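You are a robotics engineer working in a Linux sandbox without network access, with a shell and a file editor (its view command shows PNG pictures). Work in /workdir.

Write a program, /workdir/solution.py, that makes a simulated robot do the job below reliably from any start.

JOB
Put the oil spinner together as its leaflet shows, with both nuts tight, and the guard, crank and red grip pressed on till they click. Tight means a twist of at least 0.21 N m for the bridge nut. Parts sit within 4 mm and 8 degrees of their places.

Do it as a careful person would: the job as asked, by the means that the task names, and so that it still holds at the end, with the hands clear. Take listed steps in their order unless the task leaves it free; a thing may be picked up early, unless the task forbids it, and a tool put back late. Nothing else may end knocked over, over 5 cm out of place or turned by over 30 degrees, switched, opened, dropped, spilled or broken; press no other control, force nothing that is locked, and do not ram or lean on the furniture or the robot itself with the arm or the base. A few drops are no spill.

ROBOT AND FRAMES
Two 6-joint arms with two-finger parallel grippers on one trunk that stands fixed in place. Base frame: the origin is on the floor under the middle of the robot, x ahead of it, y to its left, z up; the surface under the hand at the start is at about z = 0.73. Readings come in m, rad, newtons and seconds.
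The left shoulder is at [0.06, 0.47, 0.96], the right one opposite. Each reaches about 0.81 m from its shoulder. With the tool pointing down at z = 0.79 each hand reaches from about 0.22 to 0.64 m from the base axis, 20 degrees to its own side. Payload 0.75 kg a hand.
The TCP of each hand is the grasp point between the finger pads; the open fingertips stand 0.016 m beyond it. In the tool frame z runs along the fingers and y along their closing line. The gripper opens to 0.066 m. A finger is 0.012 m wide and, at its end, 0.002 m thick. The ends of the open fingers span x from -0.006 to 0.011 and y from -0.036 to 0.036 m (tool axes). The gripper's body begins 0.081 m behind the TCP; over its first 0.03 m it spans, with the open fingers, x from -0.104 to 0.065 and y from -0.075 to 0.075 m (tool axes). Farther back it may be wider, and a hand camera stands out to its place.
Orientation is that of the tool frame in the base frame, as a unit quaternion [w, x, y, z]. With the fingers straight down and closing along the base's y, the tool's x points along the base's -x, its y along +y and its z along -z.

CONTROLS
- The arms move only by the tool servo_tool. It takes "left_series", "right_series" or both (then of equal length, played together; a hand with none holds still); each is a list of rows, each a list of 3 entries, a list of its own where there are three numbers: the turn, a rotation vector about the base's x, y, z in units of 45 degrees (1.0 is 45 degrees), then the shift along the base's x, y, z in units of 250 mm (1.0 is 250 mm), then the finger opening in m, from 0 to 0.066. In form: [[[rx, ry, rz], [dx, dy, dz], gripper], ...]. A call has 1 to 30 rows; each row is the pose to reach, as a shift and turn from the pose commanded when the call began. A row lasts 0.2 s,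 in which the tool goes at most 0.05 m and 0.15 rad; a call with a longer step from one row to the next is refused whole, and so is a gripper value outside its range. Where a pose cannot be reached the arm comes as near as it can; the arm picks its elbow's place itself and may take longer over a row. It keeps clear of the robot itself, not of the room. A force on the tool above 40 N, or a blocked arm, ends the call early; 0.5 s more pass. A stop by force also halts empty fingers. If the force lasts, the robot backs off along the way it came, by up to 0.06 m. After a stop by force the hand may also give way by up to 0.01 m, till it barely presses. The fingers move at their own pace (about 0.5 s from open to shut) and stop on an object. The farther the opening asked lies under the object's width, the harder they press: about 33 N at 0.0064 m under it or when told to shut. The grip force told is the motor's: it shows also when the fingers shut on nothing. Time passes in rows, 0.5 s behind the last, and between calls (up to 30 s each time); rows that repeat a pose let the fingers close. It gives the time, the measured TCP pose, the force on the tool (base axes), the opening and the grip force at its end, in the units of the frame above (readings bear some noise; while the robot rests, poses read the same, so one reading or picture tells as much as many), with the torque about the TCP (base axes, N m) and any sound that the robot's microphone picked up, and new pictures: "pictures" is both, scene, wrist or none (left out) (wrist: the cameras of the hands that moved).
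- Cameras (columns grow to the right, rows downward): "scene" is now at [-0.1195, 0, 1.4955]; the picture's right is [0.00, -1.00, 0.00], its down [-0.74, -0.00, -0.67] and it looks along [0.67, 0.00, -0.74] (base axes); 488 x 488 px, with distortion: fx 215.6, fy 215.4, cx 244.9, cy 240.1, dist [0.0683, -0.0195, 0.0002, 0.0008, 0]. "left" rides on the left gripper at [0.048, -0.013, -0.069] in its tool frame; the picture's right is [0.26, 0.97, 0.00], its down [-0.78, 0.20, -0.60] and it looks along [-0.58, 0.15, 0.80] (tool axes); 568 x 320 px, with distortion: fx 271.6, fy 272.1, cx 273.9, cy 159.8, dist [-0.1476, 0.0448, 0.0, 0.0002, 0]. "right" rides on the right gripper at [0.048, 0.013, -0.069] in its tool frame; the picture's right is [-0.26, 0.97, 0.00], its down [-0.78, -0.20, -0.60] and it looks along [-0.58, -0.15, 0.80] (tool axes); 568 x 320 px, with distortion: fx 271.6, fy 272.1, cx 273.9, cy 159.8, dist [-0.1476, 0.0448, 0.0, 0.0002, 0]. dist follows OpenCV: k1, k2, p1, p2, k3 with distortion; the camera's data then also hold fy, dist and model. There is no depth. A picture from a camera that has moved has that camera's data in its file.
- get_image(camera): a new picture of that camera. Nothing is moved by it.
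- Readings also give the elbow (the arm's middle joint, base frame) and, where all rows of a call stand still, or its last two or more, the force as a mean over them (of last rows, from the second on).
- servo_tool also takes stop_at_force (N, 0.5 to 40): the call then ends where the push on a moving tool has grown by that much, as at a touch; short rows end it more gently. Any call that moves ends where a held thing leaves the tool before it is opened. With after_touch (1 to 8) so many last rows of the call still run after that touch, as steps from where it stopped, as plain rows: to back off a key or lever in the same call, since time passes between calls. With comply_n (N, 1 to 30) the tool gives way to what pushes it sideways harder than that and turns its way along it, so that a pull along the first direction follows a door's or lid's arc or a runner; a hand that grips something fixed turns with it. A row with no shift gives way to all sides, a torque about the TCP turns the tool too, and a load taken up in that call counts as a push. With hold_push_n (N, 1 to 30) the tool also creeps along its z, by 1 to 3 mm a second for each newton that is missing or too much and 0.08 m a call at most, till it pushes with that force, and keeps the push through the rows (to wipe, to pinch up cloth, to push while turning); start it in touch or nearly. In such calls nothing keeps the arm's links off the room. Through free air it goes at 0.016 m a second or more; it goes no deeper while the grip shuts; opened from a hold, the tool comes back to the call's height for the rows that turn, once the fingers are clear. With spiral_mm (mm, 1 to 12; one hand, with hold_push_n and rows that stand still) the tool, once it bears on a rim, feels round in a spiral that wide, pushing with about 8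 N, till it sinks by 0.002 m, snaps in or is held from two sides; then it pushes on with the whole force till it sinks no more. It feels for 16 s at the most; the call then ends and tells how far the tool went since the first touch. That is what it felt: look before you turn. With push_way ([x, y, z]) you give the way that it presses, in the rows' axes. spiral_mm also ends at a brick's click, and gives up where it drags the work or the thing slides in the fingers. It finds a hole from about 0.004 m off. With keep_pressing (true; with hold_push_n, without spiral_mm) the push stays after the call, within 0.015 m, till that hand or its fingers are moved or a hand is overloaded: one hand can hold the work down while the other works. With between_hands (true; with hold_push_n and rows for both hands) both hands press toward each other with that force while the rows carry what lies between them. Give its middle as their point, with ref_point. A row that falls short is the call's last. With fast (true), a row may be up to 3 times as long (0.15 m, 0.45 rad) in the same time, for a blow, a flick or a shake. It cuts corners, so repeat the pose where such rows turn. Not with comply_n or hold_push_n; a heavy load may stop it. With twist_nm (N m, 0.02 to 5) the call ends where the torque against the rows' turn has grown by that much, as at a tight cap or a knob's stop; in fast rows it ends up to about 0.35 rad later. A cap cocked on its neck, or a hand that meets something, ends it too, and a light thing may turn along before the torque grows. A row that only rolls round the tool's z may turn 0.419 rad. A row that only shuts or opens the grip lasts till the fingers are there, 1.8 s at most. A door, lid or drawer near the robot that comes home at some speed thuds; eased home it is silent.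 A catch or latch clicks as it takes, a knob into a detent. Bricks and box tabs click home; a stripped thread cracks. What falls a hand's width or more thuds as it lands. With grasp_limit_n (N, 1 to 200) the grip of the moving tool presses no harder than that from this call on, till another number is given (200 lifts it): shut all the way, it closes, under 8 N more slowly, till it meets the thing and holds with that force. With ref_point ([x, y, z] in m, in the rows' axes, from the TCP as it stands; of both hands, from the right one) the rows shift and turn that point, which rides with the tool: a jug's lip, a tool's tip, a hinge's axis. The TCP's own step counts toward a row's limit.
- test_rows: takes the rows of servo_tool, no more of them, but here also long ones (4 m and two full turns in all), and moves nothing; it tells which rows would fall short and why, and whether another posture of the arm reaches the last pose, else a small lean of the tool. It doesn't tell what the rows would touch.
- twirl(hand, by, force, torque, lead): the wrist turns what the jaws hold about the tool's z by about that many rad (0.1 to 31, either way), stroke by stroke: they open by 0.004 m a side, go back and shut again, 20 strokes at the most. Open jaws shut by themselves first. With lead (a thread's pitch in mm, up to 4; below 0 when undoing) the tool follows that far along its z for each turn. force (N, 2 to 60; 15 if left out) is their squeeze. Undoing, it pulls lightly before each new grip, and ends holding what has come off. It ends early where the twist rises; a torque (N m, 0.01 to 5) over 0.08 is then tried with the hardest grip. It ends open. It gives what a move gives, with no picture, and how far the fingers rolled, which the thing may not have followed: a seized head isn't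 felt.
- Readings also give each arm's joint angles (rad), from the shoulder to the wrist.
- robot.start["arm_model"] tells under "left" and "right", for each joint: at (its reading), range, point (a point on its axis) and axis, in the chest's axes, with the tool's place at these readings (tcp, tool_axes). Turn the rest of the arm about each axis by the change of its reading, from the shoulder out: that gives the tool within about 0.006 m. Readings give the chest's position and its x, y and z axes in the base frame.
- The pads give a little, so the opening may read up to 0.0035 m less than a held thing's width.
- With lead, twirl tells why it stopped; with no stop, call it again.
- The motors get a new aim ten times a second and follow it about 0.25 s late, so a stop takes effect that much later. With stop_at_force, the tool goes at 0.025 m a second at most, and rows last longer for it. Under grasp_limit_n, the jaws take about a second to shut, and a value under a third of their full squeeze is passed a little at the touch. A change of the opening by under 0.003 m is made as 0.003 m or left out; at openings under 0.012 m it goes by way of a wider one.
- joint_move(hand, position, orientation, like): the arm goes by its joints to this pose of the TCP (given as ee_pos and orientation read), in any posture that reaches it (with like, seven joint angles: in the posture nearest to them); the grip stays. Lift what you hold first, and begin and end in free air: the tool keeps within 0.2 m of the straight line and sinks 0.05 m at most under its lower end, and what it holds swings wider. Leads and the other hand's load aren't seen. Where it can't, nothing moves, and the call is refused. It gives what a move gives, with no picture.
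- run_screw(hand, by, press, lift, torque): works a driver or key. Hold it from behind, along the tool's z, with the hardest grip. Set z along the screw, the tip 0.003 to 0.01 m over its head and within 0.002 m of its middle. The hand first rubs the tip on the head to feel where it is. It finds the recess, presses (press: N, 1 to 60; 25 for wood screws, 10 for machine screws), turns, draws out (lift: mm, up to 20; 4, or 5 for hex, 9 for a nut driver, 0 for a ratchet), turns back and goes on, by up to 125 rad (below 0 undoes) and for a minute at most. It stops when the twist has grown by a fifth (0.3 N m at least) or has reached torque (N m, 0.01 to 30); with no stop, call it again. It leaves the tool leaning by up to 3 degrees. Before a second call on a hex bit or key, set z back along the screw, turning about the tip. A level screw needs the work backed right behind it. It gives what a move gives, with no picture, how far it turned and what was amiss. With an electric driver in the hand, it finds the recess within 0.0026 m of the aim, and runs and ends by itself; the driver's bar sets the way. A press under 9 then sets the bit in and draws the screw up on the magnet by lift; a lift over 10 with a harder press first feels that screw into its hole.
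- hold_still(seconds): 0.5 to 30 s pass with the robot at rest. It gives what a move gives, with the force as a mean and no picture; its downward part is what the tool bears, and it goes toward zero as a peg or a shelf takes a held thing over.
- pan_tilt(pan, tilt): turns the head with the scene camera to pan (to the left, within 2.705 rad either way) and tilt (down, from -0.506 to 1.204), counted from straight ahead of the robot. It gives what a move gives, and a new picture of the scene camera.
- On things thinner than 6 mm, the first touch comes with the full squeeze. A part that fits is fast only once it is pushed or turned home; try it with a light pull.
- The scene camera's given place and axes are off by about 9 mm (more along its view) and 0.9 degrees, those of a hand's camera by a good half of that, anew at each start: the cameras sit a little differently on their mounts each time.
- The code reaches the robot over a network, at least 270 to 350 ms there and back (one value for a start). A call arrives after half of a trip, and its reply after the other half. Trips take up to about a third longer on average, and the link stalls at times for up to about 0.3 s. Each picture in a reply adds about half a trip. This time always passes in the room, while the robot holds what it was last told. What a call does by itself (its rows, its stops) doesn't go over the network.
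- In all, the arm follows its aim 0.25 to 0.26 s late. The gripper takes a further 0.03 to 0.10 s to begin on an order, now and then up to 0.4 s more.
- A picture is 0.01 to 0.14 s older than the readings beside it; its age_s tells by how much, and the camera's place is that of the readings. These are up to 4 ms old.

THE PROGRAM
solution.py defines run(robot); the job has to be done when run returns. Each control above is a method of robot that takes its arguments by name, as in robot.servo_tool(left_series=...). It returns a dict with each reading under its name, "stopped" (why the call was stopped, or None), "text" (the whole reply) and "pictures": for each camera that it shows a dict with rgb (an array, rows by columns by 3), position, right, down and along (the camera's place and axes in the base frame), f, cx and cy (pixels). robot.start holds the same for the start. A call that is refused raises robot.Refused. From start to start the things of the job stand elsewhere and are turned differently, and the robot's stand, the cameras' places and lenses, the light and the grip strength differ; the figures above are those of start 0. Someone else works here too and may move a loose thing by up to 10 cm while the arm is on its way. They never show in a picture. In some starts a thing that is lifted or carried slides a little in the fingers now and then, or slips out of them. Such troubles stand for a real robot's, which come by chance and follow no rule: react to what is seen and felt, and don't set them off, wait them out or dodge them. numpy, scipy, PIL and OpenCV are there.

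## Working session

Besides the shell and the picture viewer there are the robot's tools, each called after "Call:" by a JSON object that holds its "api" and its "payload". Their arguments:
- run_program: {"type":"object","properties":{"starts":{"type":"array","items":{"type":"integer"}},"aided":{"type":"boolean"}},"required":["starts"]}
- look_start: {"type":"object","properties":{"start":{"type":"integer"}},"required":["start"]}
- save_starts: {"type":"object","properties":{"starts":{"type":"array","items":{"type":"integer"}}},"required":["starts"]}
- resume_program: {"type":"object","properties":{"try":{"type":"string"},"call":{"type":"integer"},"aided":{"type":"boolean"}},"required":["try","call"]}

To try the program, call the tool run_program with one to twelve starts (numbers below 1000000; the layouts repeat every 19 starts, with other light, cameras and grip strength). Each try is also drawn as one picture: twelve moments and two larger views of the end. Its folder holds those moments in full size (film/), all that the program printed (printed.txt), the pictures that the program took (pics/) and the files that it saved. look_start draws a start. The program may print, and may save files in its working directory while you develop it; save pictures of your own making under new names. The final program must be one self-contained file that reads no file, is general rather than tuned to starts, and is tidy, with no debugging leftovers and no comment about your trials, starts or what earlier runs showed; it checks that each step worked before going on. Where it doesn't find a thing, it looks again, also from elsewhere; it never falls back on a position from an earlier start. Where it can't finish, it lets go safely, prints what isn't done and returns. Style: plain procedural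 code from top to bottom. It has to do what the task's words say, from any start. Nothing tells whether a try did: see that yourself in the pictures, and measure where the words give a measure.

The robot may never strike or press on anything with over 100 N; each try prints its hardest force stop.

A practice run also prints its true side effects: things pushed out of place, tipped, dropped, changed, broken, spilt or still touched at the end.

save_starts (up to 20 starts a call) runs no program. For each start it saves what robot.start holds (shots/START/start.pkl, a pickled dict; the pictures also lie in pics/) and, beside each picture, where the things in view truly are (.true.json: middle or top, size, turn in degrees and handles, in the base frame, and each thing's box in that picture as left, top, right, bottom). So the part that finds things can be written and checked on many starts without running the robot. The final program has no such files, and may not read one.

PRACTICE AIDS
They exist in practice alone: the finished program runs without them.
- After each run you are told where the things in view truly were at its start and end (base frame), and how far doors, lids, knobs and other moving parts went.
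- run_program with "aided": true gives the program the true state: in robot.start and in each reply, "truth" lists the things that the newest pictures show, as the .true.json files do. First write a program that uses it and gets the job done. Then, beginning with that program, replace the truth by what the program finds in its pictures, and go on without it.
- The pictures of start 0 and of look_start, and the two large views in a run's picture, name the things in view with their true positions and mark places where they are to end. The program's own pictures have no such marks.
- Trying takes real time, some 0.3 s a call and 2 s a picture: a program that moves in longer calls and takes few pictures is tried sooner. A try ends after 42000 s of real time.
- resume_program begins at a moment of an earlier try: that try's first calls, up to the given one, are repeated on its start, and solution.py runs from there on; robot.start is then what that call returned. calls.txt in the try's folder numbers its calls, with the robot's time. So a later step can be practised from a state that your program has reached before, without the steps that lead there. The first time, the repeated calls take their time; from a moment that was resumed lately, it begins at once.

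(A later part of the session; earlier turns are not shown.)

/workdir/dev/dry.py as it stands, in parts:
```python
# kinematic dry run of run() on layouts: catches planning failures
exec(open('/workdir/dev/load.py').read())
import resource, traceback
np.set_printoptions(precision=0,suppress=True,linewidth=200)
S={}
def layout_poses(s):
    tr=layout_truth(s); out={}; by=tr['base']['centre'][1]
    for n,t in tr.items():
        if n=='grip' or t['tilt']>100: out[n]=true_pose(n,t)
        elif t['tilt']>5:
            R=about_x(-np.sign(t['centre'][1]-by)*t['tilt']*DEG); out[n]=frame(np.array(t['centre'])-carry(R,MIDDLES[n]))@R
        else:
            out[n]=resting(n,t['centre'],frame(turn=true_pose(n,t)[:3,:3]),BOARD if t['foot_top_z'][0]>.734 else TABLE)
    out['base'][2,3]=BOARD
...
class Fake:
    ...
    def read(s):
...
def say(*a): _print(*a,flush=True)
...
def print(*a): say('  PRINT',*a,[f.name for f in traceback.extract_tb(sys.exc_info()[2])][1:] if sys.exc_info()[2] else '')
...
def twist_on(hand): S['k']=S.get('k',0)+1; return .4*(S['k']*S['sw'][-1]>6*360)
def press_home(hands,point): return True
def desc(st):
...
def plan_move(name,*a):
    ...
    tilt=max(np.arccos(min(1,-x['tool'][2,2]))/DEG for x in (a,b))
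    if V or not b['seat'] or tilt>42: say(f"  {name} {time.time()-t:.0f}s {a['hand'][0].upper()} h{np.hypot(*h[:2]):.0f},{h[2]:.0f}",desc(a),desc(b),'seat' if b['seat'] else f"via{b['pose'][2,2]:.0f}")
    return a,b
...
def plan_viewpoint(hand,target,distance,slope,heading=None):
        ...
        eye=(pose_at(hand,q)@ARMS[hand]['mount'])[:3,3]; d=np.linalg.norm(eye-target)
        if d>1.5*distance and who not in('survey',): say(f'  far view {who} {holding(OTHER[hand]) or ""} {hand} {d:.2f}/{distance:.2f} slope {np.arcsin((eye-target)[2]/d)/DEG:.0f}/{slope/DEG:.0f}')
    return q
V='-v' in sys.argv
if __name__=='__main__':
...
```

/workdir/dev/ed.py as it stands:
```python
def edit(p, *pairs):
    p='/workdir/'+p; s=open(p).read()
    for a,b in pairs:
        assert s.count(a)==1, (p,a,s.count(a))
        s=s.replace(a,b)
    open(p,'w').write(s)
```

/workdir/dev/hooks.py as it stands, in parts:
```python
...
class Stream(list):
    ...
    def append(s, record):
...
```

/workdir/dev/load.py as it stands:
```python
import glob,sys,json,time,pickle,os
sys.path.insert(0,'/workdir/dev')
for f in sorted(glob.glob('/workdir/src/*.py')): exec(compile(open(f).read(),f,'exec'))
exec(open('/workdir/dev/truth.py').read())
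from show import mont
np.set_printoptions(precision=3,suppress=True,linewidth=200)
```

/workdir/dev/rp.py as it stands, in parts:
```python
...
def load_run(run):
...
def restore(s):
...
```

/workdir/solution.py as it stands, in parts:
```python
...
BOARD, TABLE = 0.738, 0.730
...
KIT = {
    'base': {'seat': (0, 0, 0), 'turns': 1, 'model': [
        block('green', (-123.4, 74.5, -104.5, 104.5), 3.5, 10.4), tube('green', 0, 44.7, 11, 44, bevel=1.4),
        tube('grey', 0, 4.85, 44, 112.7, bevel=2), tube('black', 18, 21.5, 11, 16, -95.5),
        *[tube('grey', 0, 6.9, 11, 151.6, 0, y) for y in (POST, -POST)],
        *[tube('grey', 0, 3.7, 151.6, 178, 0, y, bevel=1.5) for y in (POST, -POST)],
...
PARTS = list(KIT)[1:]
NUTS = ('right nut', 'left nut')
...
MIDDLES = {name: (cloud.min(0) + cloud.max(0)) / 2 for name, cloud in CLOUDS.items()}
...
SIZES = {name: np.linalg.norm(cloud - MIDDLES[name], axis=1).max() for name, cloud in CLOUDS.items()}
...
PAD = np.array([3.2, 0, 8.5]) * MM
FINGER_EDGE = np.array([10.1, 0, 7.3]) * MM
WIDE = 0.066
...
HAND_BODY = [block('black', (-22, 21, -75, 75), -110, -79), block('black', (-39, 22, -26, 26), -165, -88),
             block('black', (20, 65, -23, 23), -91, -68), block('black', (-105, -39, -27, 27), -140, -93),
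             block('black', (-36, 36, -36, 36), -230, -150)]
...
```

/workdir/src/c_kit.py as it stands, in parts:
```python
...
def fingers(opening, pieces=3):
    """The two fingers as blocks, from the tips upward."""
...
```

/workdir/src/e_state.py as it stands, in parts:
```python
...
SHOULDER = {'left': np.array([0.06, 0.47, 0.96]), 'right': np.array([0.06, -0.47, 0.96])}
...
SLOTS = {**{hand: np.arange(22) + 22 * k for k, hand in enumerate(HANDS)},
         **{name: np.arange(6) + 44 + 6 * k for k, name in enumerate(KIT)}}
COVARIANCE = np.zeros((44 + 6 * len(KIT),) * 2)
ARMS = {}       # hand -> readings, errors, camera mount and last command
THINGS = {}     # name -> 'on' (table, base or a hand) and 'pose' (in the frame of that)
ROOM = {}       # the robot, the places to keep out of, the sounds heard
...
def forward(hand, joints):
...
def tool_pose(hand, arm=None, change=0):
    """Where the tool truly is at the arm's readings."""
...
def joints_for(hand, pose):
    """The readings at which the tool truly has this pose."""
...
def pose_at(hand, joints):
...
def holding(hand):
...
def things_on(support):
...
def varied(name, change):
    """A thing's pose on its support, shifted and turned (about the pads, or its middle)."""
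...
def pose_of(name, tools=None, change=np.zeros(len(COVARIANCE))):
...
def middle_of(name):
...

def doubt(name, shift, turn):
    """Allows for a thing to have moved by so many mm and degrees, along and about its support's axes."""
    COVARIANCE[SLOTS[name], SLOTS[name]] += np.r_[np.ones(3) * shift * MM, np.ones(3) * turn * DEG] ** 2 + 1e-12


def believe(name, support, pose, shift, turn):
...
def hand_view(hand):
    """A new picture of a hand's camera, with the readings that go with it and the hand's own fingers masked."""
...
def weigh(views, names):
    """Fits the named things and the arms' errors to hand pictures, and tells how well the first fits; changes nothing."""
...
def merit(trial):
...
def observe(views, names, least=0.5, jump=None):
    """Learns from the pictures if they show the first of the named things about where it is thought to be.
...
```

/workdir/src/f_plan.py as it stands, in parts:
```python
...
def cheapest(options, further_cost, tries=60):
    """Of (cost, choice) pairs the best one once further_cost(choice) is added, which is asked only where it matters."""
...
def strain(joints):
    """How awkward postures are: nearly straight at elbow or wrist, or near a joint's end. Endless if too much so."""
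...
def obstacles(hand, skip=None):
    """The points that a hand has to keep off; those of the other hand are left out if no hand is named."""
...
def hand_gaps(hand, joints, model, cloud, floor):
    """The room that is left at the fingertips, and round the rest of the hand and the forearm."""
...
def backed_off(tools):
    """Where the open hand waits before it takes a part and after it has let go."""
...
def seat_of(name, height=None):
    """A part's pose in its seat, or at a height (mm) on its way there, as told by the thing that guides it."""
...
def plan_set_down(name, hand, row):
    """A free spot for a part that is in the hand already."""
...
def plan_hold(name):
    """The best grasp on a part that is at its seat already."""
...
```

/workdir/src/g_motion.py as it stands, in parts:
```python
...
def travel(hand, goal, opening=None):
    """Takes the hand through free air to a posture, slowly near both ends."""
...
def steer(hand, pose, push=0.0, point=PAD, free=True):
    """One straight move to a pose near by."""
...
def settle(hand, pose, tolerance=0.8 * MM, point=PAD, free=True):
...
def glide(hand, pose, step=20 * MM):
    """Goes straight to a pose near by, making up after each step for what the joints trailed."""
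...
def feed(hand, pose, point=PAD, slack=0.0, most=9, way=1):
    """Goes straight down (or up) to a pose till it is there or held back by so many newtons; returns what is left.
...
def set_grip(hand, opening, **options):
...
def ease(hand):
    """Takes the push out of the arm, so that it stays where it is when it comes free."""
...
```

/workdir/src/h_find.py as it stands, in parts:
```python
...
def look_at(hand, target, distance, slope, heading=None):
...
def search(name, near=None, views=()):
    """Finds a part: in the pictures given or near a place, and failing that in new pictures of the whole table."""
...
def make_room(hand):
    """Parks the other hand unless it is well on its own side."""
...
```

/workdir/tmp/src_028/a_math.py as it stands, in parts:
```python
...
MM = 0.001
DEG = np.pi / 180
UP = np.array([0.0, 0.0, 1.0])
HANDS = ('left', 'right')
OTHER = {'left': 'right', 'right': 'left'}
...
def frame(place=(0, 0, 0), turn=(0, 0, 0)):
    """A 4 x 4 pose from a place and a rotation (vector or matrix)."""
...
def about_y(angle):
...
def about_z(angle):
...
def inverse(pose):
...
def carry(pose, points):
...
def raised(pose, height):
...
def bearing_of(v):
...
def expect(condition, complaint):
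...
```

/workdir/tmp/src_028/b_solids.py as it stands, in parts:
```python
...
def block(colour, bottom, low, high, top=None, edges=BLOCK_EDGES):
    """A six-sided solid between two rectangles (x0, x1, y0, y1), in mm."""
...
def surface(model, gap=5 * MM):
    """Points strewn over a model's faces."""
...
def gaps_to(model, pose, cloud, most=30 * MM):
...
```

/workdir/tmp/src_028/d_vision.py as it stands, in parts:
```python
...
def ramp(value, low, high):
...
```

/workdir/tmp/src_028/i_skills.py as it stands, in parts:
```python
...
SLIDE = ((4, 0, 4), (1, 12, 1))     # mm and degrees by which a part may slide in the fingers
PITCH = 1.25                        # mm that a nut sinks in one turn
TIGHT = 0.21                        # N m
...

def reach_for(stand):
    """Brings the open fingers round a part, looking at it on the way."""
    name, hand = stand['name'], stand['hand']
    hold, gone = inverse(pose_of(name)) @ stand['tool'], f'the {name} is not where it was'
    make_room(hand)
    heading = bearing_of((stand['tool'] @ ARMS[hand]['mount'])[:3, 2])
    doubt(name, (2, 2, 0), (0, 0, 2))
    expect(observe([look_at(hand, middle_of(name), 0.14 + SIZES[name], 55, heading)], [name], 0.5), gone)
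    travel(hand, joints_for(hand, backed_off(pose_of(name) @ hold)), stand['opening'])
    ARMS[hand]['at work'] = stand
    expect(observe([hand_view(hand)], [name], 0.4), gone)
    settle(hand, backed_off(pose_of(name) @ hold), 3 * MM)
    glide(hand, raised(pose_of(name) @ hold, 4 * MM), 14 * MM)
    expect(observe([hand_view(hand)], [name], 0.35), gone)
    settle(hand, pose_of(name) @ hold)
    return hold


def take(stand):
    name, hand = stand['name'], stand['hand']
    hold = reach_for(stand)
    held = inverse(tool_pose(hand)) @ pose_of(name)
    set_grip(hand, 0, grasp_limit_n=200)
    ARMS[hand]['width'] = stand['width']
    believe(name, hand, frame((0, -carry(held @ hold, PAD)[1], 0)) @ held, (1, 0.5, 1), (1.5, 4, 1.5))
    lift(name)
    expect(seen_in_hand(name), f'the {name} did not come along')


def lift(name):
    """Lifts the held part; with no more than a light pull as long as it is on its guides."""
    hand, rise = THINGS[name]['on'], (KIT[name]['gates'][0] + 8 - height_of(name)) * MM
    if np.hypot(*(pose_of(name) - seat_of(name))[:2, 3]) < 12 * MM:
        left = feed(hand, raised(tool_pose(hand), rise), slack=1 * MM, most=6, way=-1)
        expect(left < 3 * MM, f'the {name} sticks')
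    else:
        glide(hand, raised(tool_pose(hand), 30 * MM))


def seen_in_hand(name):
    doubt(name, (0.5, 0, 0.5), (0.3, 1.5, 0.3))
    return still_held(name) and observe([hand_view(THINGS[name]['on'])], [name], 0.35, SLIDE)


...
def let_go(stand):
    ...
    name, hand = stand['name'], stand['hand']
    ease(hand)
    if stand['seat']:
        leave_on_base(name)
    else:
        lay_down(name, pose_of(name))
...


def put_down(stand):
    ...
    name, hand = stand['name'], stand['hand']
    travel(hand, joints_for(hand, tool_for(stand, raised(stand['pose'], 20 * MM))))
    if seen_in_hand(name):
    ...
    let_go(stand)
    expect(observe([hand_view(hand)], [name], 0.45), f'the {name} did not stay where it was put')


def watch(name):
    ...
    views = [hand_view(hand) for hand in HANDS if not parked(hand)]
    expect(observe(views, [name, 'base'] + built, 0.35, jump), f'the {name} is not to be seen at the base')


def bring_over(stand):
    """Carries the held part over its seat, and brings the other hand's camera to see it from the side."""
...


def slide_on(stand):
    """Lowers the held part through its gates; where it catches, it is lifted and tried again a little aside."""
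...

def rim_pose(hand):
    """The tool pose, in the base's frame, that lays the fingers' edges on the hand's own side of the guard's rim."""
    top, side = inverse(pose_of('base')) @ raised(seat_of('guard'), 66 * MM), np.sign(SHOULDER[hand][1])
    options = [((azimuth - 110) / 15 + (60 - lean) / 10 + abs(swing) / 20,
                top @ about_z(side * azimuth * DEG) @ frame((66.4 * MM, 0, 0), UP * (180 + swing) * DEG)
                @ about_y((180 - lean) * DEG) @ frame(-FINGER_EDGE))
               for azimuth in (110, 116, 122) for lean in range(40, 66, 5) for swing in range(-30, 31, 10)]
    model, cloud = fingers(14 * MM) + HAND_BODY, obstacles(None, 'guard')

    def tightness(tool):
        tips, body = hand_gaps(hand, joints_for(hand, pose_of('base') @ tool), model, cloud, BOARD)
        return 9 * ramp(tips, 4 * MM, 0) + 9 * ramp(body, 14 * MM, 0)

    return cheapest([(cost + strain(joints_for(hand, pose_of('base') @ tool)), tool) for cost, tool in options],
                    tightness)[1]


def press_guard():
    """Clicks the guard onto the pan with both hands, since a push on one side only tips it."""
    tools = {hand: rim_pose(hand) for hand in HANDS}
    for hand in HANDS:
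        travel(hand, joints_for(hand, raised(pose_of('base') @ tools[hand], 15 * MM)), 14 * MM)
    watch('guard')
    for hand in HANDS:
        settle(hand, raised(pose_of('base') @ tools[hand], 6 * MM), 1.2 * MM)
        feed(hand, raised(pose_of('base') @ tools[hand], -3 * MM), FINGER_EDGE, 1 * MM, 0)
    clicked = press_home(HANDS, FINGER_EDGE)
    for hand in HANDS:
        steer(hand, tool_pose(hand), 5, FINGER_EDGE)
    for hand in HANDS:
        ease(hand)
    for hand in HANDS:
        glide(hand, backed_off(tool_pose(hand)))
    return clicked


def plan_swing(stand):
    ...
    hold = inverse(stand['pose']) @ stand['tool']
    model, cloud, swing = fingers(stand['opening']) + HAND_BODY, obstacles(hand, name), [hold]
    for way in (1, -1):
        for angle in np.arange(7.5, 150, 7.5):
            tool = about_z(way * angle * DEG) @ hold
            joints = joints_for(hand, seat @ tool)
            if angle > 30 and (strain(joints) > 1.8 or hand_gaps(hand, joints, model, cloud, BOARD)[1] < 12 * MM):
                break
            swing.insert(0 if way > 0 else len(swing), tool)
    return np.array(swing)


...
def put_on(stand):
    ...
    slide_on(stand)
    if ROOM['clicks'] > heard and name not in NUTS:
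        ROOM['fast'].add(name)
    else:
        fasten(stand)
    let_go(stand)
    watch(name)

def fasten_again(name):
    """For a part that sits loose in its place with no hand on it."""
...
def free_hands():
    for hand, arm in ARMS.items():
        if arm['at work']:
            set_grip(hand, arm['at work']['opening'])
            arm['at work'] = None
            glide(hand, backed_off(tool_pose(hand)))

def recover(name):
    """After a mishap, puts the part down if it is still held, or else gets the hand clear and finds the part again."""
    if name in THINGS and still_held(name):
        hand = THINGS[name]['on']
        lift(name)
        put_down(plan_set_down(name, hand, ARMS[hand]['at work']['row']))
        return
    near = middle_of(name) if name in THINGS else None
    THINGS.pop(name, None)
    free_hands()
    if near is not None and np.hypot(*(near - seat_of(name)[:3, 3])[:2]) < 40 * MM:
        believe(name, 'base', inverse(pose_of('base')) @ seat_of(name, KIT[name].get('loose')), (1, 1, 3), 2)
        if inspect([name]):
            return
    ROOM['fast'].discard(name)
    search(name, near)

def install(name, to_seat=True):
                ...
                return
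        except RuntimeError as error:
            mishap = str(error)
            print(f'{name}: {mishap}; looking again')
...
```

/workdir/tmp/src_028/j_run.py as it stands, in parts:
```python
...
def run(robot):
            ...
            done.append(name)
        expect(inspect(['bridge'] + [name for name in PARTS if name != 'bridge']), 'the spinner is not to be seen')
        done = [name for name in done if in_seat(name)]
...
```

```bash
cd /workdir && cat > tmp/e.py <<'E'
import sys,re; sys.path.insert(0,'/workdir/dev')
from ed import edit
def swap(p,name,new):
    s=open('/workdir/'+p).read(); m=re.search(rf'^def {name}\(.*?(?=^\n\ndef |^\n\n# |\Z)',s,re.S|re.M); assert m,name
    open('/workdir/'+p,'w').write(s[:m.start()]+new.lstrip('\n')+s[m.end():])
open('/workdir/dev/ed.py','a').write('''
import re
def swap(p,name,new):
    s=open('/workdir/'+p).read(); m=re.search(rf'^def {name}\\(.*?(?=^\\n\\ndef |^\\n\\n# |\\Z)',s,re.S|re.M); assert m,name
    open('/workdir/'+p,'w').write(s[:m.start()]+new.lstrip('\\n')+s[m.end()+2*(not new):])
''')
F='src/i_skills.py'
swap(F,'in_seat','''
def threaded_on(name, highest):
    """Whether a part stands upright over its place, no higher than so many mm."""
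    off = inverse(seat_of(name)) @ pose_of(name)
    return (np.hypot(*off[:2, 3]) < 3.5 * MM and off[2, 2] > np.cos(7 * DEG)
            and KIT[name]['seat'][2] - 3.5 < height_of(name) < highest)


def in_seat(name):
    """Whether a part sits in its place, or on the way there if it has yet to be fastened."""
    seat = KIT[name]['seat'][2]
    return threaded_on(name, 3 + (seat if name in ROOM['fast'] else KIT[name].get('loose', seat)))
''')
swap(F,'reach_for','''
def reach_for(stand):
    """Brings the open fingers round a part, looking at it on the way."""
    name, hand, place = stand['name'], stand['hand'], middle_of(stand['name'])
    hold = inverse(pose_of(name)) @ stand['tool']

    def check(view, jump=None):
        seen = observe([view], [name], 0.5, jump)
        expect(seen and np.linalg.norm(middle_of(name) - place) < 9 * MM, f'the {name} is not where it was')

    make_room(hand)
    heading = bearing_of((stand['tool'] @ ARMS[hand]['mount'])[:3, 2])
    doubt(name, (2, 2, 0), (0, 0, 2))
    check(look_at(hand, place, 0.14 + SIZES[name], 55, heading), SHOVE)
    travel(hand, joints_for(hand, backed_off(pose_of(name) @ hold)), stand['opening'])
    ARMS[hand]['at work'] = stand
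    check(hand_view(hand), SHOVE)
    settle(hand, backed_off(pose_of(name) @ hold), 3 * MM)
    glide(hand, raised(pose_of(name) @ hold, 4 * MM), 14 * MM)
    check(hand_view(hand))
    settle(hand, pose_of(name) @ hold)
    return hold
''')
edit(F,("PITCH = 1.25 ","SHOVE = ((12, 12, 0), (0, 0, 8))    # the same for a thing that is pushed on the table\nPITCH = 1.25 "),
 ("""    lift(name)
    expect(seen_in_hand""","""    expect(lift(name), f'the {name} sticks')
    expect(seen_in_hand"""),
 ("[name], 0.35, SLIDE)","[name], 0.42, SLIDE)"),
 ("""    travel(hand, joints_for(hand, tool_for(stand, raised(stand['pose'], 20 * MM))))""","""    make_room(hand)
    travel(hand, joints_for(hand, tool_for(stand, raised(stand['pose'], 20 * MM))))"""),
 ("[name], 0.45), f'the {name} did not stay","[name]), f'the {name} did not stay"),
 ("+ built, 0.35, jump)","+ built, 0.42, jump)"))
swap(F,'lift','''
def lift(name):
    """Lifts the held part, with no more than a light pull as long as it is on its guides; tells whether it came."""
    hand, rise = THINGS[name]['on'], (KIT[name]['gates'][0] + 8 - height_of(name)) * MM
    if np.hypot(*(pose_of(name) - seat_of(name))[:2, 3]) < 12 * MM:
        return feed(hand, raised(tool_pose(hand), rise), slack=1 * MM, most=6, way=-1) < 3 * MM
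    glide(hand, raised(tool_pose(hand), 30 * MM))
    return True
''')
swap(F,'bring_over','''
def lend_an_eye(stand, target, distance, slope, heading=None):
    """Brings the free hand's camera to bear on a place, out of the way of the hand at work."""
    hand = stand['hand']
    ARMS[hand]['claims'] = [pose_at(hand, joints) for joints in stand['postures']]
    viewpoint = plan_viewpoint(OTHER[hand], target, distance, slope * DEG, heading)
    ARMS[hand]['claims'] = []
    travel(OTHER[hand], viewpoint, WIDE)


def bring_over(stand):
    """Carries the held part over its seat, where the other hand's camera sees it from the side."""
    name, hand = stand['name'], stand['hand']
    gate = KIT[name]['gates'][0]
    make_room(hand)
    travel(hand, joints_for(hand, tool_for(stand, seat_of(name, gate + 14))))
    lend_an_eye(stand, seat_of(name, gate)[:3, 3], 0.15 + 0.7 * SIZES[name], 22)
    doubt(name, (1, 0, 1), (0.5, 3, 0.5))
    doubt('base', (1, 1, 0), (0, 0, 0.5))
    watch(name)
    glide(hand, tool_for(stand, seat_of(name, gate + 6)))
''')
swap(F,'slide_on','''
def pass_gate(stand, gate):
    """Lowers the held part through a gate. Where it catches, it is lifted and tried a little aside, or turned."""
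    name, hand = stand['name'], stand['hand']
    first = gate == KIT[name]['gates'][0]
    keyed = KIT[name]['turns'] and not first
    for x, y in ((0, 0), (0, 0), (1, 0), (-1, 0), (0, 1), (0, -1)):
        foot, axis = THINGS[name]['pose'][:3, 3], THINGS[name]['pose'][:3, 2]
        settle(hand, tool_for(stand, seat_of(name, gate + 5)), 1.4 * MM, foot, first)
        doubt(name, (0.3, 0, 0.3), (0.3, 1, 0.3), axis * (3 if keyed and name == 'pan' else 0))
        watch(name)
        aside = about_z((x + 2 * y) * 1.3 * DEG) if keyed else frame((1.5 * x * MM, 1.5 * y * MM, 0))
        settle(hand, tool_for(stand, seat_of(name, gate + 3) @ aside), 0.6 * MM, foot, first)
        slack = (0.3 + 1.5 * abs(x + y)) * MM
        feed(hand, tool_for(stand, seat_of(name, gate - 5) @ aside), foot, slack, 6 if first else 3)
        doubt(name, (0.5, 0, 0.5), (0.5, 1.5, 0.5))
        watch(name)
        if threaded_on(name, gate - 2.5 - np.hypot(*pose_of(name)[:2, 2]) * SIZES[name] / MM * bool(keyed) / 2):
            return
        if feed(hand, raised(tool_pose(hand), (gate + 5 - height_of(name)) * MM), foot, 1 * MM, 6, -1) > 3 * MM:
            break
    raise RuntimeError(f'the {name} does not go on')


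def slide_on(stand):
    name, hand = stand['name'], stand['hand']
    gates = KIT[name]['gates']
    for gate, end in zip(gates, [gate + 5 for gate in gates[1:]] + [KIT[name]['seat'][2] - 0.5]):
        if name == 'pan' and gate == gates[-1]:
            lend_an_eye(stand, carry(pose_of(name), (-80 * MM, 0, 0)), 0.14, 55, 0)
        pass_gate(stand, gate)
        feed(hand, tool_for(stand, seat_of(name, end)), THINGS[name]['pose'][:3, 3], 0.8 * MM)
''')
edit('src/e_state.py',('''def doubt(name, shift, turn):
    """Allows for a thing to have moved by so many mm and degrees, along and about its support's axes."""
    COVARIANCE[SLOTS[name], SLOTS[name]] += np.r_[np.ones(3) * shift * MM, np.ones(3) * turn * DEG] ** 2 + 1e-12
''','''def doubt(name, shift, turn, spin=np.zeros(3)):
    """Allows for a thing to have moved by so many mm and degrees along and about its support's axes, and one more."""
    rows = SLOTS[name]
    COVARIANCE[rows, rows] += np.r_[np.ones(3) * shift * MM, np.ones(3) * turn * DEG] ** 2 + 1e-12
    COVARIANCE[np.ix_(rows[3:], rows[3:])] += np.outer(spin, spin) * DEG ** 2
'''))
swap(F,'rim_pose','''
def rim_pose(hand):
    """The tool pose, in the base's frame, that lays the shut fingers' edges on the guard's rim beside a post."""
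    top, side = inverse(pose_of('base')) @ raised(seat_of('guard'), 66 * MM), np.sign(SHOULDER[hand][1])
    costs, tools = zip(*[((azimuth - 90) / 10 + (60 - lean) / 10 + abs(swing) / 60,
                          top @ about_z(side * azimuth * DEG) @ frame((66.4 * MM, 0, 0), UP * (180 + swing) * DEG)
                          @ about_y((180 - lean) * DEG) @ frame(-FINGER_EDGE))
                         for azimuth in range(90, 123, 4) for lean in range(30, 66, 5) for swing in range(-50, 51, 10)])
    model, cloud = fingers(0) + HAND_BODY, obstacles(None, 'guard')

    def tightness(tool):
        tips, body = hand_gaps(hand, joints_for(hand, pose_of('base') @ tool), model, cloud, BOARD)
        return 9 * ramp(tips, 4 * MM, 0) + 9 * ramp(body, 9 * MM, 0)

    return cheapest(zip(costs + strain(joints_for(hand, pose_of('base') @ np.array(tools))), tools), tightness, 400)[1]
''')
swap(F,'press_guard','''
def press_guard():
    """Clicks the guard onto the pan with both hands, since a push on one side only tips it."""
    tools, heard = {hand: rim_pose(hand) for hand in HANDS}, ROOM['clicks']
    for hand in HANDS:
        travel(hand, joints_for(hand, raised(pose_of('base') @ tools[hand], 15 * MM)), 0)
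    watch('guard')
    for hand in HANDS:
        settle(hand, raised(pose_of('base') @ tools[hand], 6 * MM), 1.2 * MM)
        feed(hand, raised(pose_of('base') @ tools[hand], -3 * MM), FINGER_EDGE, 1 * MM, 0)
    press_home(HANDS, FINGER_EDGE)
    for hand in HANDS:
        steer(hand, tool_pose(hand), 5, FINGER_EDGE)
    for hand in HANDS:
        ease(hand)
    for hand in HANDS:
        glide(hand, backed_off(tool_pose(hand)))
    return ROOM['clicks'] > heard
''')
edit(F,("""    model, cloud, swing = fingers(stand['opening']) + HAND_BODY, obstacles(hand, name), [hold]
    for way in (1, -1):
        for angle in np.arange(7.5, 150, 7.5):
            tool = about_z(way * angle * DEG) @ hold
            joints = joints_for(hand, seat @ tool)
            if angle > 30 and (strain(joints) > 1.8 or hand_gaps(hand, joints, model, cloud, BOARD)[1] < 12 * MM):
                break
""","""    model, cloud, swing = fingers(stand['opening']) + HAND_BODY, obstacles(hand, name), [hold]
    for way in (1, -1):
        joints = joints_for(hand, seat @ hold)
        for angle in np.arange(7.5, 150, 7.5):
            tool = about_z(way * angle * DEG) @ hold
            before, joints = joints, joints_for(hand, seat @ tool)
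            cramped = strain(joints) > 1.8 or hand_gaps(hand, joints, model, cloud, BOARD)[1] < 12 * MM
            if (cramped and angle > 30) or strain(joints) == np.inf or np.abs(joints - before).max() > 1:
                break
"""),
("""    ease(hand)
    leave_on_base(name)
    make_room(hand)
    swing,""","""    swing,"""),
("""    if ROOM['clicks'] > heard and name not in NUTS:
        ROOM['fast'].add(name)
    else:
        fasten(stand)
""","""    if name not in NUTS and (ROOM['clicks'] > heard or name in ('crank', 'grip') and press_home([stand['hand']], PAD)):
        ROOM['fast'].add(name)
"""))
swap(F,'fasten','')
swap(F,'fasten_again','''
def fasten(name):
    """Screws down or presses home a part that sits loose in its place."""
    if name == 'guard':
        done = press_guard()
    else:
        stand = plan_hold(name)
        reach_for(stand)
        if name not in NUTS:
            set_grip(stand['hand'], 0, grasp_limit_n=200)
        done = screw_down(stand) if name in NUTS else press_home([stand['hand']], PAD)
        let_go(stand)
    if done:
        ROOM['fast'].add(name)
    watch(name)
''')
swap(F,'inspect','''
def inspect(name):
    """Looks from both sides at a part that should be on the base, in its place or on the way; tells whether it is."""
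    built = [each for each in things_on('base') if each != name]
    views = [look_at(hand, carry(seat_of(name), MIDDLES[name]), 0.2 + SIZES[name], 40) for hand in HANDS]
    doubt('base', (2, 2, 0), (0, 0, 1))
    observe(views, ['base'] + built, 0.45, SHOVE)
    best = (-np.inf, None)
    for pose in [pose_of(name), seat_of(name), seat_of(name, KIT[name]['gates'][-1] - 4)]:
        believe(name, 'base', inverse(pose_of('base')) @ pose, 3, 4)
        trial = weigh(views, [name])
        if merit(trial) > best[0]:
            best = (merit(trial), varied(name, trial['change']))
    believe(name, 'base', best[1], 1, 1.5)
    return observe(views, [name, 'base'] + built, 0.58)
''')
swap(F,'recover','''
def recover(name):
    """After a mishap, gets the hands clear of a part and finds it again."""
    if name in THINGS and still_held(name) and not in_seat(name) and lift(name):
        hand = THINGS[name]['on']
        put_down(plan_set_down(name, hand, ARMS[hand]['at work']['row']))
    pose = pose_of(name) if name in THINGS else None
    THINGS.pop(name, None)
    free_hands()
    if pose is not None and np.hypot(*(pose - seat_of(name))[:2, 3]) < 40 * MM:
        believe(name, 'base', inverse(pose_of('base')) @ pose, 1, 1)
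        if inspect(name):
            return
    ROOM['fast'].discard(name)
    search(name, None if pose is None else carry(pose, MIDDLES[name]))
''')
edit(F,("fasten_again(name)","fasten(name)"),
 ("""        if arm['at work']:
            set_grip""","""        if arm['at work']:
            ease(hand)
            set_grip"""),
 ("        except RuntimeError as error:","        except (RuntimeError, ROOM['robot'].Refused) as error:"))
edit('src/j_run.py',("expect(inspect(['bridge'] + [name for name in PARTS if name != 'bridge']), 'the spinner is not to be seen')","expect(inspect('bridge'), 'the spinner is not to be seen')"),
 ("        except RuntimeError as error:\n            print(f'while","        except (RuntimeError, ROOM['robot'].Refused) as error:\n            print(f'while"),
 ("    except RuntimeError as error:\n        print(f'giving","    except (RuntimeError, robot.Refused) as error:\n        print(f'giving"))
edit('dev/dry.py',("V='-v' in sys.argv","""_rp=rim_pose
def rim_pose(hand):
    t=_rp(hand); S['sw'].append(f"x{carry(t,FINGER_EDGE)[0]/MM:.0f}l{np.arccos(-t[2,2])/DEG:.0f}"); return t
def inspect(name): return True
V='-v' in sys.argv"""))
E
python tmp/e.py; export OMP_NUM_THREADS=1; (python dev/dry.py 0 3 5 7 > tmp/d1.txt 2>&1 & python dev/dry.py 2 4 15 18 > tmp/d2.txt 2>&1; wait); cat tmp/d1.txt tmp/d2.txt | cut -c1-170
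```

```text
layout 0 [433.  20.]
  far view find  right 0.34/0.20 slope 45/45
  grip 2s R h0,26 [az116 t38 b1.06 g4/27] [az130 t45 b1.53 g18/12] via1
  far view lend_an_eye cup right 0.28/0.17 slope 32/22
  PRINT giving up: the guard does not go home ['install']
  PRINT not done: guard, lid, bridge, right nut, left nut, bearing, crank, grip 
  swings ['x-14l65', 'x-14l65', 'x-14l65', 'x-14l65', 'x-14l65', 'x-14l65', 'x-14l65', 'x-14l65', 'x-14l65', 'x-14l65', 'x-14l65', 'x-14l65', 'x-14l65', 'x-14l65', 'x-14l
layout 3 [433. 120.]
  far view find  right 0.34/0.20 slope 45/45
  grip 2s R h0,26 [az-49 t40 b1.47 g4/12] [az130 t45 b1.16 g13/12] via1
  far view lend_an_eye cup right 0.28/0.17 slope 32/22
  PRINT giving up: the guard does not go home ['install']
  PRINT not done: guard, lid, bridge, right nut, left nut, bearing, crank, grip 
  swings ['x-23l65', 'x-14l65', 'x-23l65', 'x-14l65', 'x-23l65', 'x-14l65', 'x-23l65', 'x-14l65', 'x-23l65', 'x-14l65', 'x-23l65', 'x-14l65', 'x-23l65', 'x-14l65', 'x-23l
layout 5 [433. -30.]
  far view find  right 0.34/0.20 slope 45/45
  grip 6s R h0,26 [az-24 t25 b2.44 g4/9] [az140 t60 b1.52 g18/11] via1
  far view lend_an_eye cup right 0.28/0.17 slope 32/22
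  far view lend_an_eye pan right 0.24/0.14 slope 35/55
  PRINT giving up: the guard does not go home ['install']
  PRINT not done: guard, lid, bridge, right nut, left nut, bearing, crank, grip 
  swings ['x-14l65', 'x-14l65', 'x-14l65', 'x-14l65', 'x-14l65', 'x-14l65', 'x-14l65', 'x-14l65', 'x-14l65', 'x-14l65', 'x-14l65', 'x-14l65', 'x-14l65', 'x-14l65', 'x-14l
layout 7 [583. 120.]
  far view find  right 0.34/0.20 slope 55/65
  far view find  right 0.34/0.20 slope 45/45
  grip 2s R h0,26 [az-0 t30 b1.21 g4/18] [az20 t55 b1.00 g17/16] via1
  far view lend_an_eye pan right 0.24/0.14 slope 15/55
  PRINT giving up: the guard does not go home ['install']
  PRINT not done: guard, lid, bridge, right nut, left nut, bearing, crank, grip 
  swings ['x-23l65', 'x-14l65', 'x-23l65', 'x-14l65', 'x-23l65', 'x-14l65', 'x-23l65', 'x-14l65', 'x-23l65', 'x-14l65', 'x-23l65', 'x-14l65', 'x-23l65', 'x-14l65', 'x-23l
layout 2 [583.  20.]
  far view find  right 0.34/0.20 slope 55/65
  far view find  right 0.34/0.20 slope 45/45
  grip 6s R h0,26 [az54 t5 b0.88 g5/30] [az-30 t5 b1.33 g5/15] via0
  grip 2s R h0,26 [az150 t30 b0.82 g2/22] [az-30 t55 b1.33 g10/19] via1
  far view lend_an_eye cup right 0.28/0.17 slope 32/22
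  far view lend_an_eye pan right 0.31/0.14 slope 25/55
  far view lend_an_eye bush right 0.27/0.16 slope 22/22
  basket 0s R h0,75 [az130 t50 b1.23 g30/30] [az30 t50 b0.63 g29/30] seat
  PRINT giving up: the guard does not go home ['install']
  PRINT not done: guard, lid, bridge, right nut, left nut, bearing, crank, grip 
  swings ['x-23l65', 'x-27l65', 'x-23l65', 'x-27l65', 'x-23l65', 'x-27l65', 'x-23l65', 'x-27l65', 'x-23l65', 'x-27l65', 'x-23l65', 'x-27l65', 'x-23l65', 'x-27l65', 'x-23l
layout 4 [482. -30.]
  far view find  right 0.34/0.20 slope 45/45
  grip 3s R h0,8 [az-33 t45 b1.92 g1/11] [az-60 t45 b1.13 g2/11] via0
  grip 2s R h0,26 [az120 t35 b1.45 g4/16] [az90 t50 b1.19 g18/12] via1
  far view lend_an_eye cup right 0.28/0.17 slope 32/22
  far view lend_an_eye pan right 0.31/0.14 slope 25/55
  far view lend_an_eye bush right 0.27/0.16 slope 22/22
  PRINT giving up: the guard does not go home ['install']
  PRINT not done: guard, lid, bridge, right nut, left nut, bearing, crank, grip 
  swings ['x-14l65', 'x-14l65', 'x-14l65', 'x-14l65', 'x-14l65', 'x-14l65', 'x-14l65', 'x-14l65', 'x-14l65', 'x-14l65', 'x-14l65', 'x-14l65', 'x-14l65', 'x-14l65', 'x-14l
layout 15 [533. -30.]
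  far view find  right 0.34/0.20 slope 45/45
  grip 2s R h0,26 [az1 t40 b2.11 g4/20] [az120 t45 b1.20 g16/13] via1
  far view lend_an_eye cup right 0.28/0.17 slope 32/22
  far view lend_an_eye pan right 0.31/0.14 slope 25/55
  bush 0s L h0,11 [az-124 t50 b1.34 g3/13] [az-20 t50 b0.83 g8/13] seat
  PRINT giving up: the guard does not go home ['install']
  PRINT not done: guard, lid, bridge, right nut, left nut, bearing, crank, grip 
  swings ['x-27l65', 'x-23l65', 'x-27l65', 'x-23l65', 'x-27l65', 'x-23l65', 'x-27l65', 'x-23l65', 'x-27l65', 'x-23l65', 'x-27l65', 'x-23l65', 'x-27l65', 'x-23l65', 'x-27l
layout 18 [582. -30.]
  far view find  right 0.34/0.20 slope 65/65
  far view find  right 0.34/0.20 slope 45/45
  grip 7s R h0,26 [az52 t10 b0.55 g5/30] [az-30 t10 b1.52 g5/12] via0
  grip 6s R h0,26 [az150 t25 b1.03 g2/24] [az80 t60 b1.70 g14/11] via1
  far view lend_an_eye cup right 0.28/0.17 slope 22/22
  far view lend_an_eye pan right 0.31/0.14 slope 45/55
  bush 0s L h0,11 [az-73 t50 b1.34 g3/13] [az-20 t50 b0.53 g8/13] seat
  PRINT giving up: the guard does not go home ['install']
  PRINT not done: guard, lid, bridge, right nut, left nut, bearing, crank, grip 
  swings ['x-27l65', 'x-23l65', 'x-27l65', 'x-23l65', 'x-27l65', 'x-23l65', 'x-27l65', 'x-23l65', 'x-27l65', 'x-23l65', 'x-27l65', 'x-23l65', 'x-27l65', 'x-23l65', 'x-27l
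```

```bash
cd /workdir && cat > tmp/e.py <<'E'
import sys,re; sys.path.insert(0,'/workdir/dev')
from ed import edit,swap
edit('dev/dry.py',("def press_home(hands,point): return True","def press_home(hands,point): ROOM['clicks']+=1; return True"),
("if d>1.5*distance and who not in('survey',): say(f'  far view {who} {holding(OTHER[hand]) or \"\"} {hand} {d:.2f}/{distance:.2f} slope {np.arcsin((eye-target)[2]/d)/DEG:.0f}/{slope/DEG:.0f}')",
 "if d>1.8*distance and who not in('survey',) or heading==0: say(f'  far view {who} {holding(OTHER[hand]) or \"\"} {hand} {d:.2f}/{distance:.2f} slope {np.arcsin((eye-target)[2]/d)/DEG:.0f}/{slope/DEG:.0f} az {bearing_of(target-eye)/DEG:.0f}')"),
("if V or not b['seat'] or tilt>42:","if V or not b['seat'] and name!='grip' or tilt>52 and b['seat']:"))
edit('src/i_skills.py',("0.14, 55, 0)","0.18, 40, 0)"))
E
python tmp/e.py; export OMP_NUM_THREADS=1; (python dev/dry.py 0 3 5 7 > tmp/d1.txt 2>&1 & python dev/dry.py 2 4 15 18 > tmp/d2.txt 2>&1; wait); cat tmp/d1.txt tmp/d2.txt | cut -c1-170
```

```text
layout 0 [433.  20.]
  far view lend_an_eye pan right 0.21/0.18 slope 30/40 az 0
  PRINT bridge: no hand has room to take the bridge; looking again ['plan_move', 'plan_move', 'expect']
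  PRINT bridge: no hand has room to take the bridge; looking again ['plan_move', 'plan_move', 'expect']
  PRINT bridge: no hand has room to take the bridge; looking again ['plan_move', 'plan_move', 'expect']
  PRINT bridge: no hand has room to take the bridge; looking again ['plan_move', 'plan_move', 'expect']
  PRINT bridge: no hand has room to take the bridge; looking again ['plan_move', 'plan_move', 'expect']
  PRINT bridge: no hand has room to take the bridge; looking again ['plan_move', 'plan_move', 'expect']
  PRINT bridge: no hand has room to take the bridge; looking again ['plan_move', 'plan_move', 'expect']
  PRINT giving up: the bridge does not go home ['install']
  PRINT not done: bridge, right nut, left nut, bearing, crank, grip 
  swings ['x-14l65', 'x-14l65'] sim 972s calls 332 cpu 31s mem 234
layout 3 [433. 120.]
  far view lend_an_eye pan right 0.18/0.18 slope 30/40 az 15
  PRINT bridge: no hand has room to take the bridge; looking again ['plan_move', 'plan_move', 'expect']
  PRINT bridge: no hand has room to take the bridge; looking again ['plan_move', 'plan_move', 'expect']
  PRINT bridge: no hand has room to take the bridge; looking again ['plan_move', 'plan_move', 'expect']
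  PRINT bridge: no hand has room to take the bridge; looking again ['plan_move', 'plan_move', 'expect']
  PRINT bridge: no hand has room to take the bridge; looking again ['plan_move', 'plan_move', 'expect']
  PRINT bridge: no hand has room to take the bridge; looking again ['plan_move', 'plan_move', 'expect']
  PRINT bridge: no hand has room to take the bridge; looking again ['plan_move', 'plan_move', 'expect']
  PRINT giving up: the bridge does not go home ['install']
  PRINT not done: bridge, right nut, left nut, bearing, crank, grip 
  swings ['x-23l65', 'x-14l65'] sim 968s calls 331 cpu 30s mem 237
layout 5 [433. -30.]
  far view lend_an_eye pan right 0.24/0.18 slope 30/40 az -15
  PRINT bridge: no hand has room to take the bridge; looking again ['plan_move', 'plan_move', 'expect']
  PRINT bridge: no hand has room to take the bridge; looking again ['plan_move', 'plan_move', 'expect']
  PRINT bridge: no hand has room to take the bridge; looking again ['plan_move', 'plan_move', 'expect']
  PRINT bridge: no hand has room to take the bridge; looking again ['plan_move', 'plan_move', 'expect']
  PRINT bridge: no hand has room to take the bridge; looking again ['plan_move', 'plan_move', 'expect']
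  PRINT bridge: no hand has room to take the bridge; looking again ['plan_move', 'plan_move', 'expect']
  PRINT bridge: no hand has room to take the bridge; looking again ['plan_move', 'plan_move', 'expect']
  PRINT giving up: the bridge does not go home ['install']
  PRINT not done: bridge, right nut, left nut, bearing, crank, grip 
  swings ['x-14l65', 'x-14l65'] sim 967s calls 330 cpu 34s mem 240
layout 7 [583. 120.]
  far view lend_an_eye pan right 0.24/0.18 slope 20/40 az 15
  lid 0s R h0,21 [az37 t30 b0.73 g12/30] [az80 t30 b1.31 g12/30] via1
  left nut 0s R h0,11 [az33 t10 b1.62 g3/30] [az50 t10 b1.00 g3/30] via1
  crank 1s R h0,13 [az20 t5 b1.24 g6/30] [az120 t5 b0.87 g6/30] via1
  PRINT the spinner is put together 
  swings ['x-23l65', 'x-14l65', 60.0, 142.5] sim 1994s calls 682 cpu 28s mem 240
layout 2 [583.  20.]
  far view lend_an_eye pan right 0.31/0.18 slope 20/40 az 0
  left nut 0s R h0,11 [az31 t5 b1.62 g4/30] [az50 t5 b0.99 g4/30] via1
  crank 1s R h0,13 [az-169 t5 b1.15 g6/30] [az120 t5 b1.44 g6/30] via1
  grip 0s L h0,26 [az-30 t55 b1.05 g18/19] [az-30 t55 b0.60 g14/28] seat
  PRINT the spinner is put together 
  swings ['x-23l65', 'x-27l65', 90.0, 97.5] sim 1959s calls 659 cpu 40s mem 235
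layout 4 [482. -30.]
  far view lend_an_eye pan right 0.31/0.18 slope 30/40 az 30
  PRINT the spinner is put together 
  swings ['x-14l65', 'x-14l65', 285.0, 135.0] sim 1768s calls 590 cpu 38s mem 243
layout 15 [533. -30.]
  far view lend_an_eye pan right 0.31/0.18 slope 20/40 az 0
  bearing 5s L h0,11 [az129 t40 b1.20 g2/19] [az-150 t40 b1.11 g8/30] via-0
  bearing 1s R h0,17 [az30 t45 b1.20 g7/19] [az90 t55 b0.82 g3/10] seat
  PRINT the spinner is put together 
  swings ['x-27l65', 'x-23l65', 135.0, 105.0] sim 1799s calls 604 cpu 35s mem 319
layout 18 [582. -30.]
  far view lend_an_eye pan right 0.31/0.18 slope 40/40 az -0
  bearing 6s L h0,11 [az-64 t40 b1.24 g2/19] [az-90 t40 b1.38 g8/30] via-0
  PRINT the spinner is put together 
  swings ['x-27l65', 'x-23l65', 112.5, 90.0] sim 1909s calls 634 cpu 52s mem 319
```

```bash
cd /workdir && export OMP_NUM_THREADS=1; cat > tmp/t.py <<'E'
import sys; __name__='z'
exec(open('/workdir/dev/rp.py').read())
D=load_run('28_43'); restore(D['obs'][138]['after']); print('errors',ARMS['right']['errors'][:6]/DEG, ARMS['right']['errors'][6:9]/MM)
plat=[block('black', (90, 174, -600, 600), 790, 834)]
cl=surface(plat,3*MM).T
for c in D['calls']:
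    n=c['n']
    if 604<=n<=608 or 626<=n<=629 or 709<=n<=716 or (600<n<730 and any('reach' in k for k in c['r'])):
        q=np.delete(c['r']['right_joint angles'],2); a=c['aim']['right']; m=fingers(c['r']['right_opening'])+HAND_BODY
        print(n,c['tag'][-4],'read',forward('right',q)[:3,3]/MM,'true',pose_at('right',q)[:3,3]/MM,'aim',forward('right',a)[:3,3]/MM,'gaps',[round(gaps_to(m,forward('right',x),cl).min()/MM,1) for x in (q,a)],gaps_to(m,forward('right',a),cl).argmin(),[v[-40:] for k,v in c['r'].items() if 'reach' in k])
print(forward('right',q)[:3,:3]*100)
E
python tmp/t.py; grep -l "robot's body" runs/*/log.txt runs/*/printed.txt
```

```text
errors [-0.2 -0.1 -0.3  0.4  1.9  1.1] [ 0.9  0.1 -2. ]
604 h_steer read [234.6 -48.7 791.1] true [234.5 -52.2 790.7] aim [235.6 -47.3 793.5] gaps [np.float64(10.1), np.float64(11.7)] 2 []
605 h_steer read [235.6 -46.7 778.5] true [235.6 -50.1 778. ] aim [237.2 -44.6 782.6] gaps [np.float64(9.0), np.float64(10.4)] 2 []
606 h_steer read [234.8 -48.6 764.7] true [234.8 -52.  764.2] aim [236.7 -46.2 768. ] gaps [np.float64(7.7), np.float64(10.2)] 2 []
runs/028_start43/log.txt
runs/012_start2/printed.txtTraceback (most recent call last):
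  File "/workdir/tmp/t.py", line 9, in <module>
    q=np.delete(c['r']['right_joint angles'],2); a=c['aim']['right']; m=fingers(c['r']['right_opening'])+HAND_BODY
                ~~~~~~^^^^^^^^^^^^^^^^^^^^^^
KeyError: 'right_joint angles'
```

```bash
cd /workdir && export OMP_NUM_THREADS=1; sed -i "s/^    n=c\['n'\]/    n=c['n']\n    if 'right_joint angles' not in c['r']: continue/; s/\[round(gaps_to(m,forward('right',x),cl).min()\/MM,1) for x in (q,a)\],gaps_to(m,forward('right',a),cl).argmin()/[(gaps_to(m,forward('right',x),cl)\/MM)[[2,4,6]] for x in (q,a)]/; s/v\[-40:\]/v[-28:-14]/" tmp/t.py; python tmp/t.py | sed 's/array//g; s/h_steer//'
```

```text
errors [-0.2 -0.1 -0.3  0.4  1.9  1.1] [ 0.9  0.1 -2. ]
604  read [234.6 -48.7 791.1] true [234.5 -52.2 790.7] aim [235.6 -47.3 793.5] gaps [([10.1, 10.1, 30. ]), ([11.7, 12.1, 30. ])] []
605  read [235.6 -46.7 778.5] true [235.6 -50.1 778. ] aim [237.2 -44.6 782.6] gaps [([ 9. ,  9.8, 21.1]), ([10.4, 11.3, 25. ])] []
606  read [234.8 -48.6 764.7] true [234.8 -52.  764.2] aim [236.7 -46.2 768. ] gaps [([8.4, 8.7, 7.7]), ([10.2, 10.9, 10.9])] []
608  read [235.7 -48.9 762.9] true [235.7 -52.3 762.4] aim [237.3 -45.8 764.3] gaps [([9.1, 9.6, 5.9]), ([10.5, 11. ,  6.8])] ['hort by 0.003 ']
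626  read [235.5 -49.5 775. ] true [235.4 -52.9 774.6] aim [237.4 -44.6 781.4] gaps [([ 9. ,  9.7, 18.2]), ([10.6, 11.5, 23.6])] []
627  read [235.7 -48.8 765.1] true [235.8 -52.1 764.7] aim [237.4 -44.2 768.7] gaps [([9.4, 9.8, 8.2]), ([10.6, 11.2, 11.2])] []
629  read [235.6 -49.1 762. ] true [235.6 -52.5 761.5] aim [236.4 -47.1 763.6] gaps [([9.3, 9.6, 5.1]), ([ 9.8, 10.3,  6.5])] ['hort by 0.004 ']
650  read [235.1 -50.4 763. ] true [235.1 -53.8 762.6] aim [236.9 -47.7 762.6] gaps [([8.8, 9.4, 6.7]), ([10.2, 10.8,  5.4])] ['hort by 0.003 ']
671  read [235.9 -48.4 763.8] true [235.9 -51.7 763.3] aim [235.9 -46.6 763.3] gaps [([ 9.5, 10. ,  6.9]), ([9.3, 9.8, 6.1])] ['hort by 0.004 ']
692  read [234.2 -49.4 762.6] true [234.2 -52.7 762.2] aim [236.3 -47.9 762.5] gaps [([8.1, 8.5, 6.2]), ([ 9.9, 10.5,  5.6])] ['hort by 0.004 ']
709  read [235.3 -47.6 788.9] true [235.3 -51.  788.4] aim [236.5 -46.1 792.5] gaps [([10. , 10.1, 30. ]), ([12.1, 12.3, 30. ])] []
710  read [234.8 -48.9 776. ] true [234.7 -52.2 775.5] aim [236.2 -46.8 779.9] gaps [([ 8.4,  9. , 18.9]), ([ 9.5, 10.3, 22.5])] []
711  read [235.8 -49.  763.3] true [235.8 -52.4 762.9] aim [238.1 -44.1 769.2] gaps [([ 9.5, 10. ,  6.5]), ([11.1, 11.8, 11.4])] []
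713  read [235.8 -49.4 760.6] true [235.8 -52.8 760.1] aim [238.  -42.7 765.4] gaps [([ 9.4, 10. ,  3.9]), ([10.9, 11.5,  7.4])] []
714 take read [235.7 -48.9 760.2] true [235.7 -52.3 759.7] aim [238.1 -42.5 765.9] gaps [([15.7, 16.8,  3.3]), ([17.6, 18.8,  7.9])] []
715  read [234.6 -50.8 771.8] true [234.6 -54.2 771.4] aim [239.2 -40.5 791.5] gaps [([15. , 16.2, 15.5]), ([20.7, 20.8, 30. ])] []
716  read [236.4 -51.5 788.1] true [236.3 -54.9 787.7] aim [239.4 -41.2 806.9] gaps [([17.8, 18.2, 30. ]), ([26.2, 28.1, 30. ])] []
[[   3.2  -99.9    1.5]
 [ -99.9   -3.2    1.3]
 [  -1.2   -1.6 -100. ]]
```

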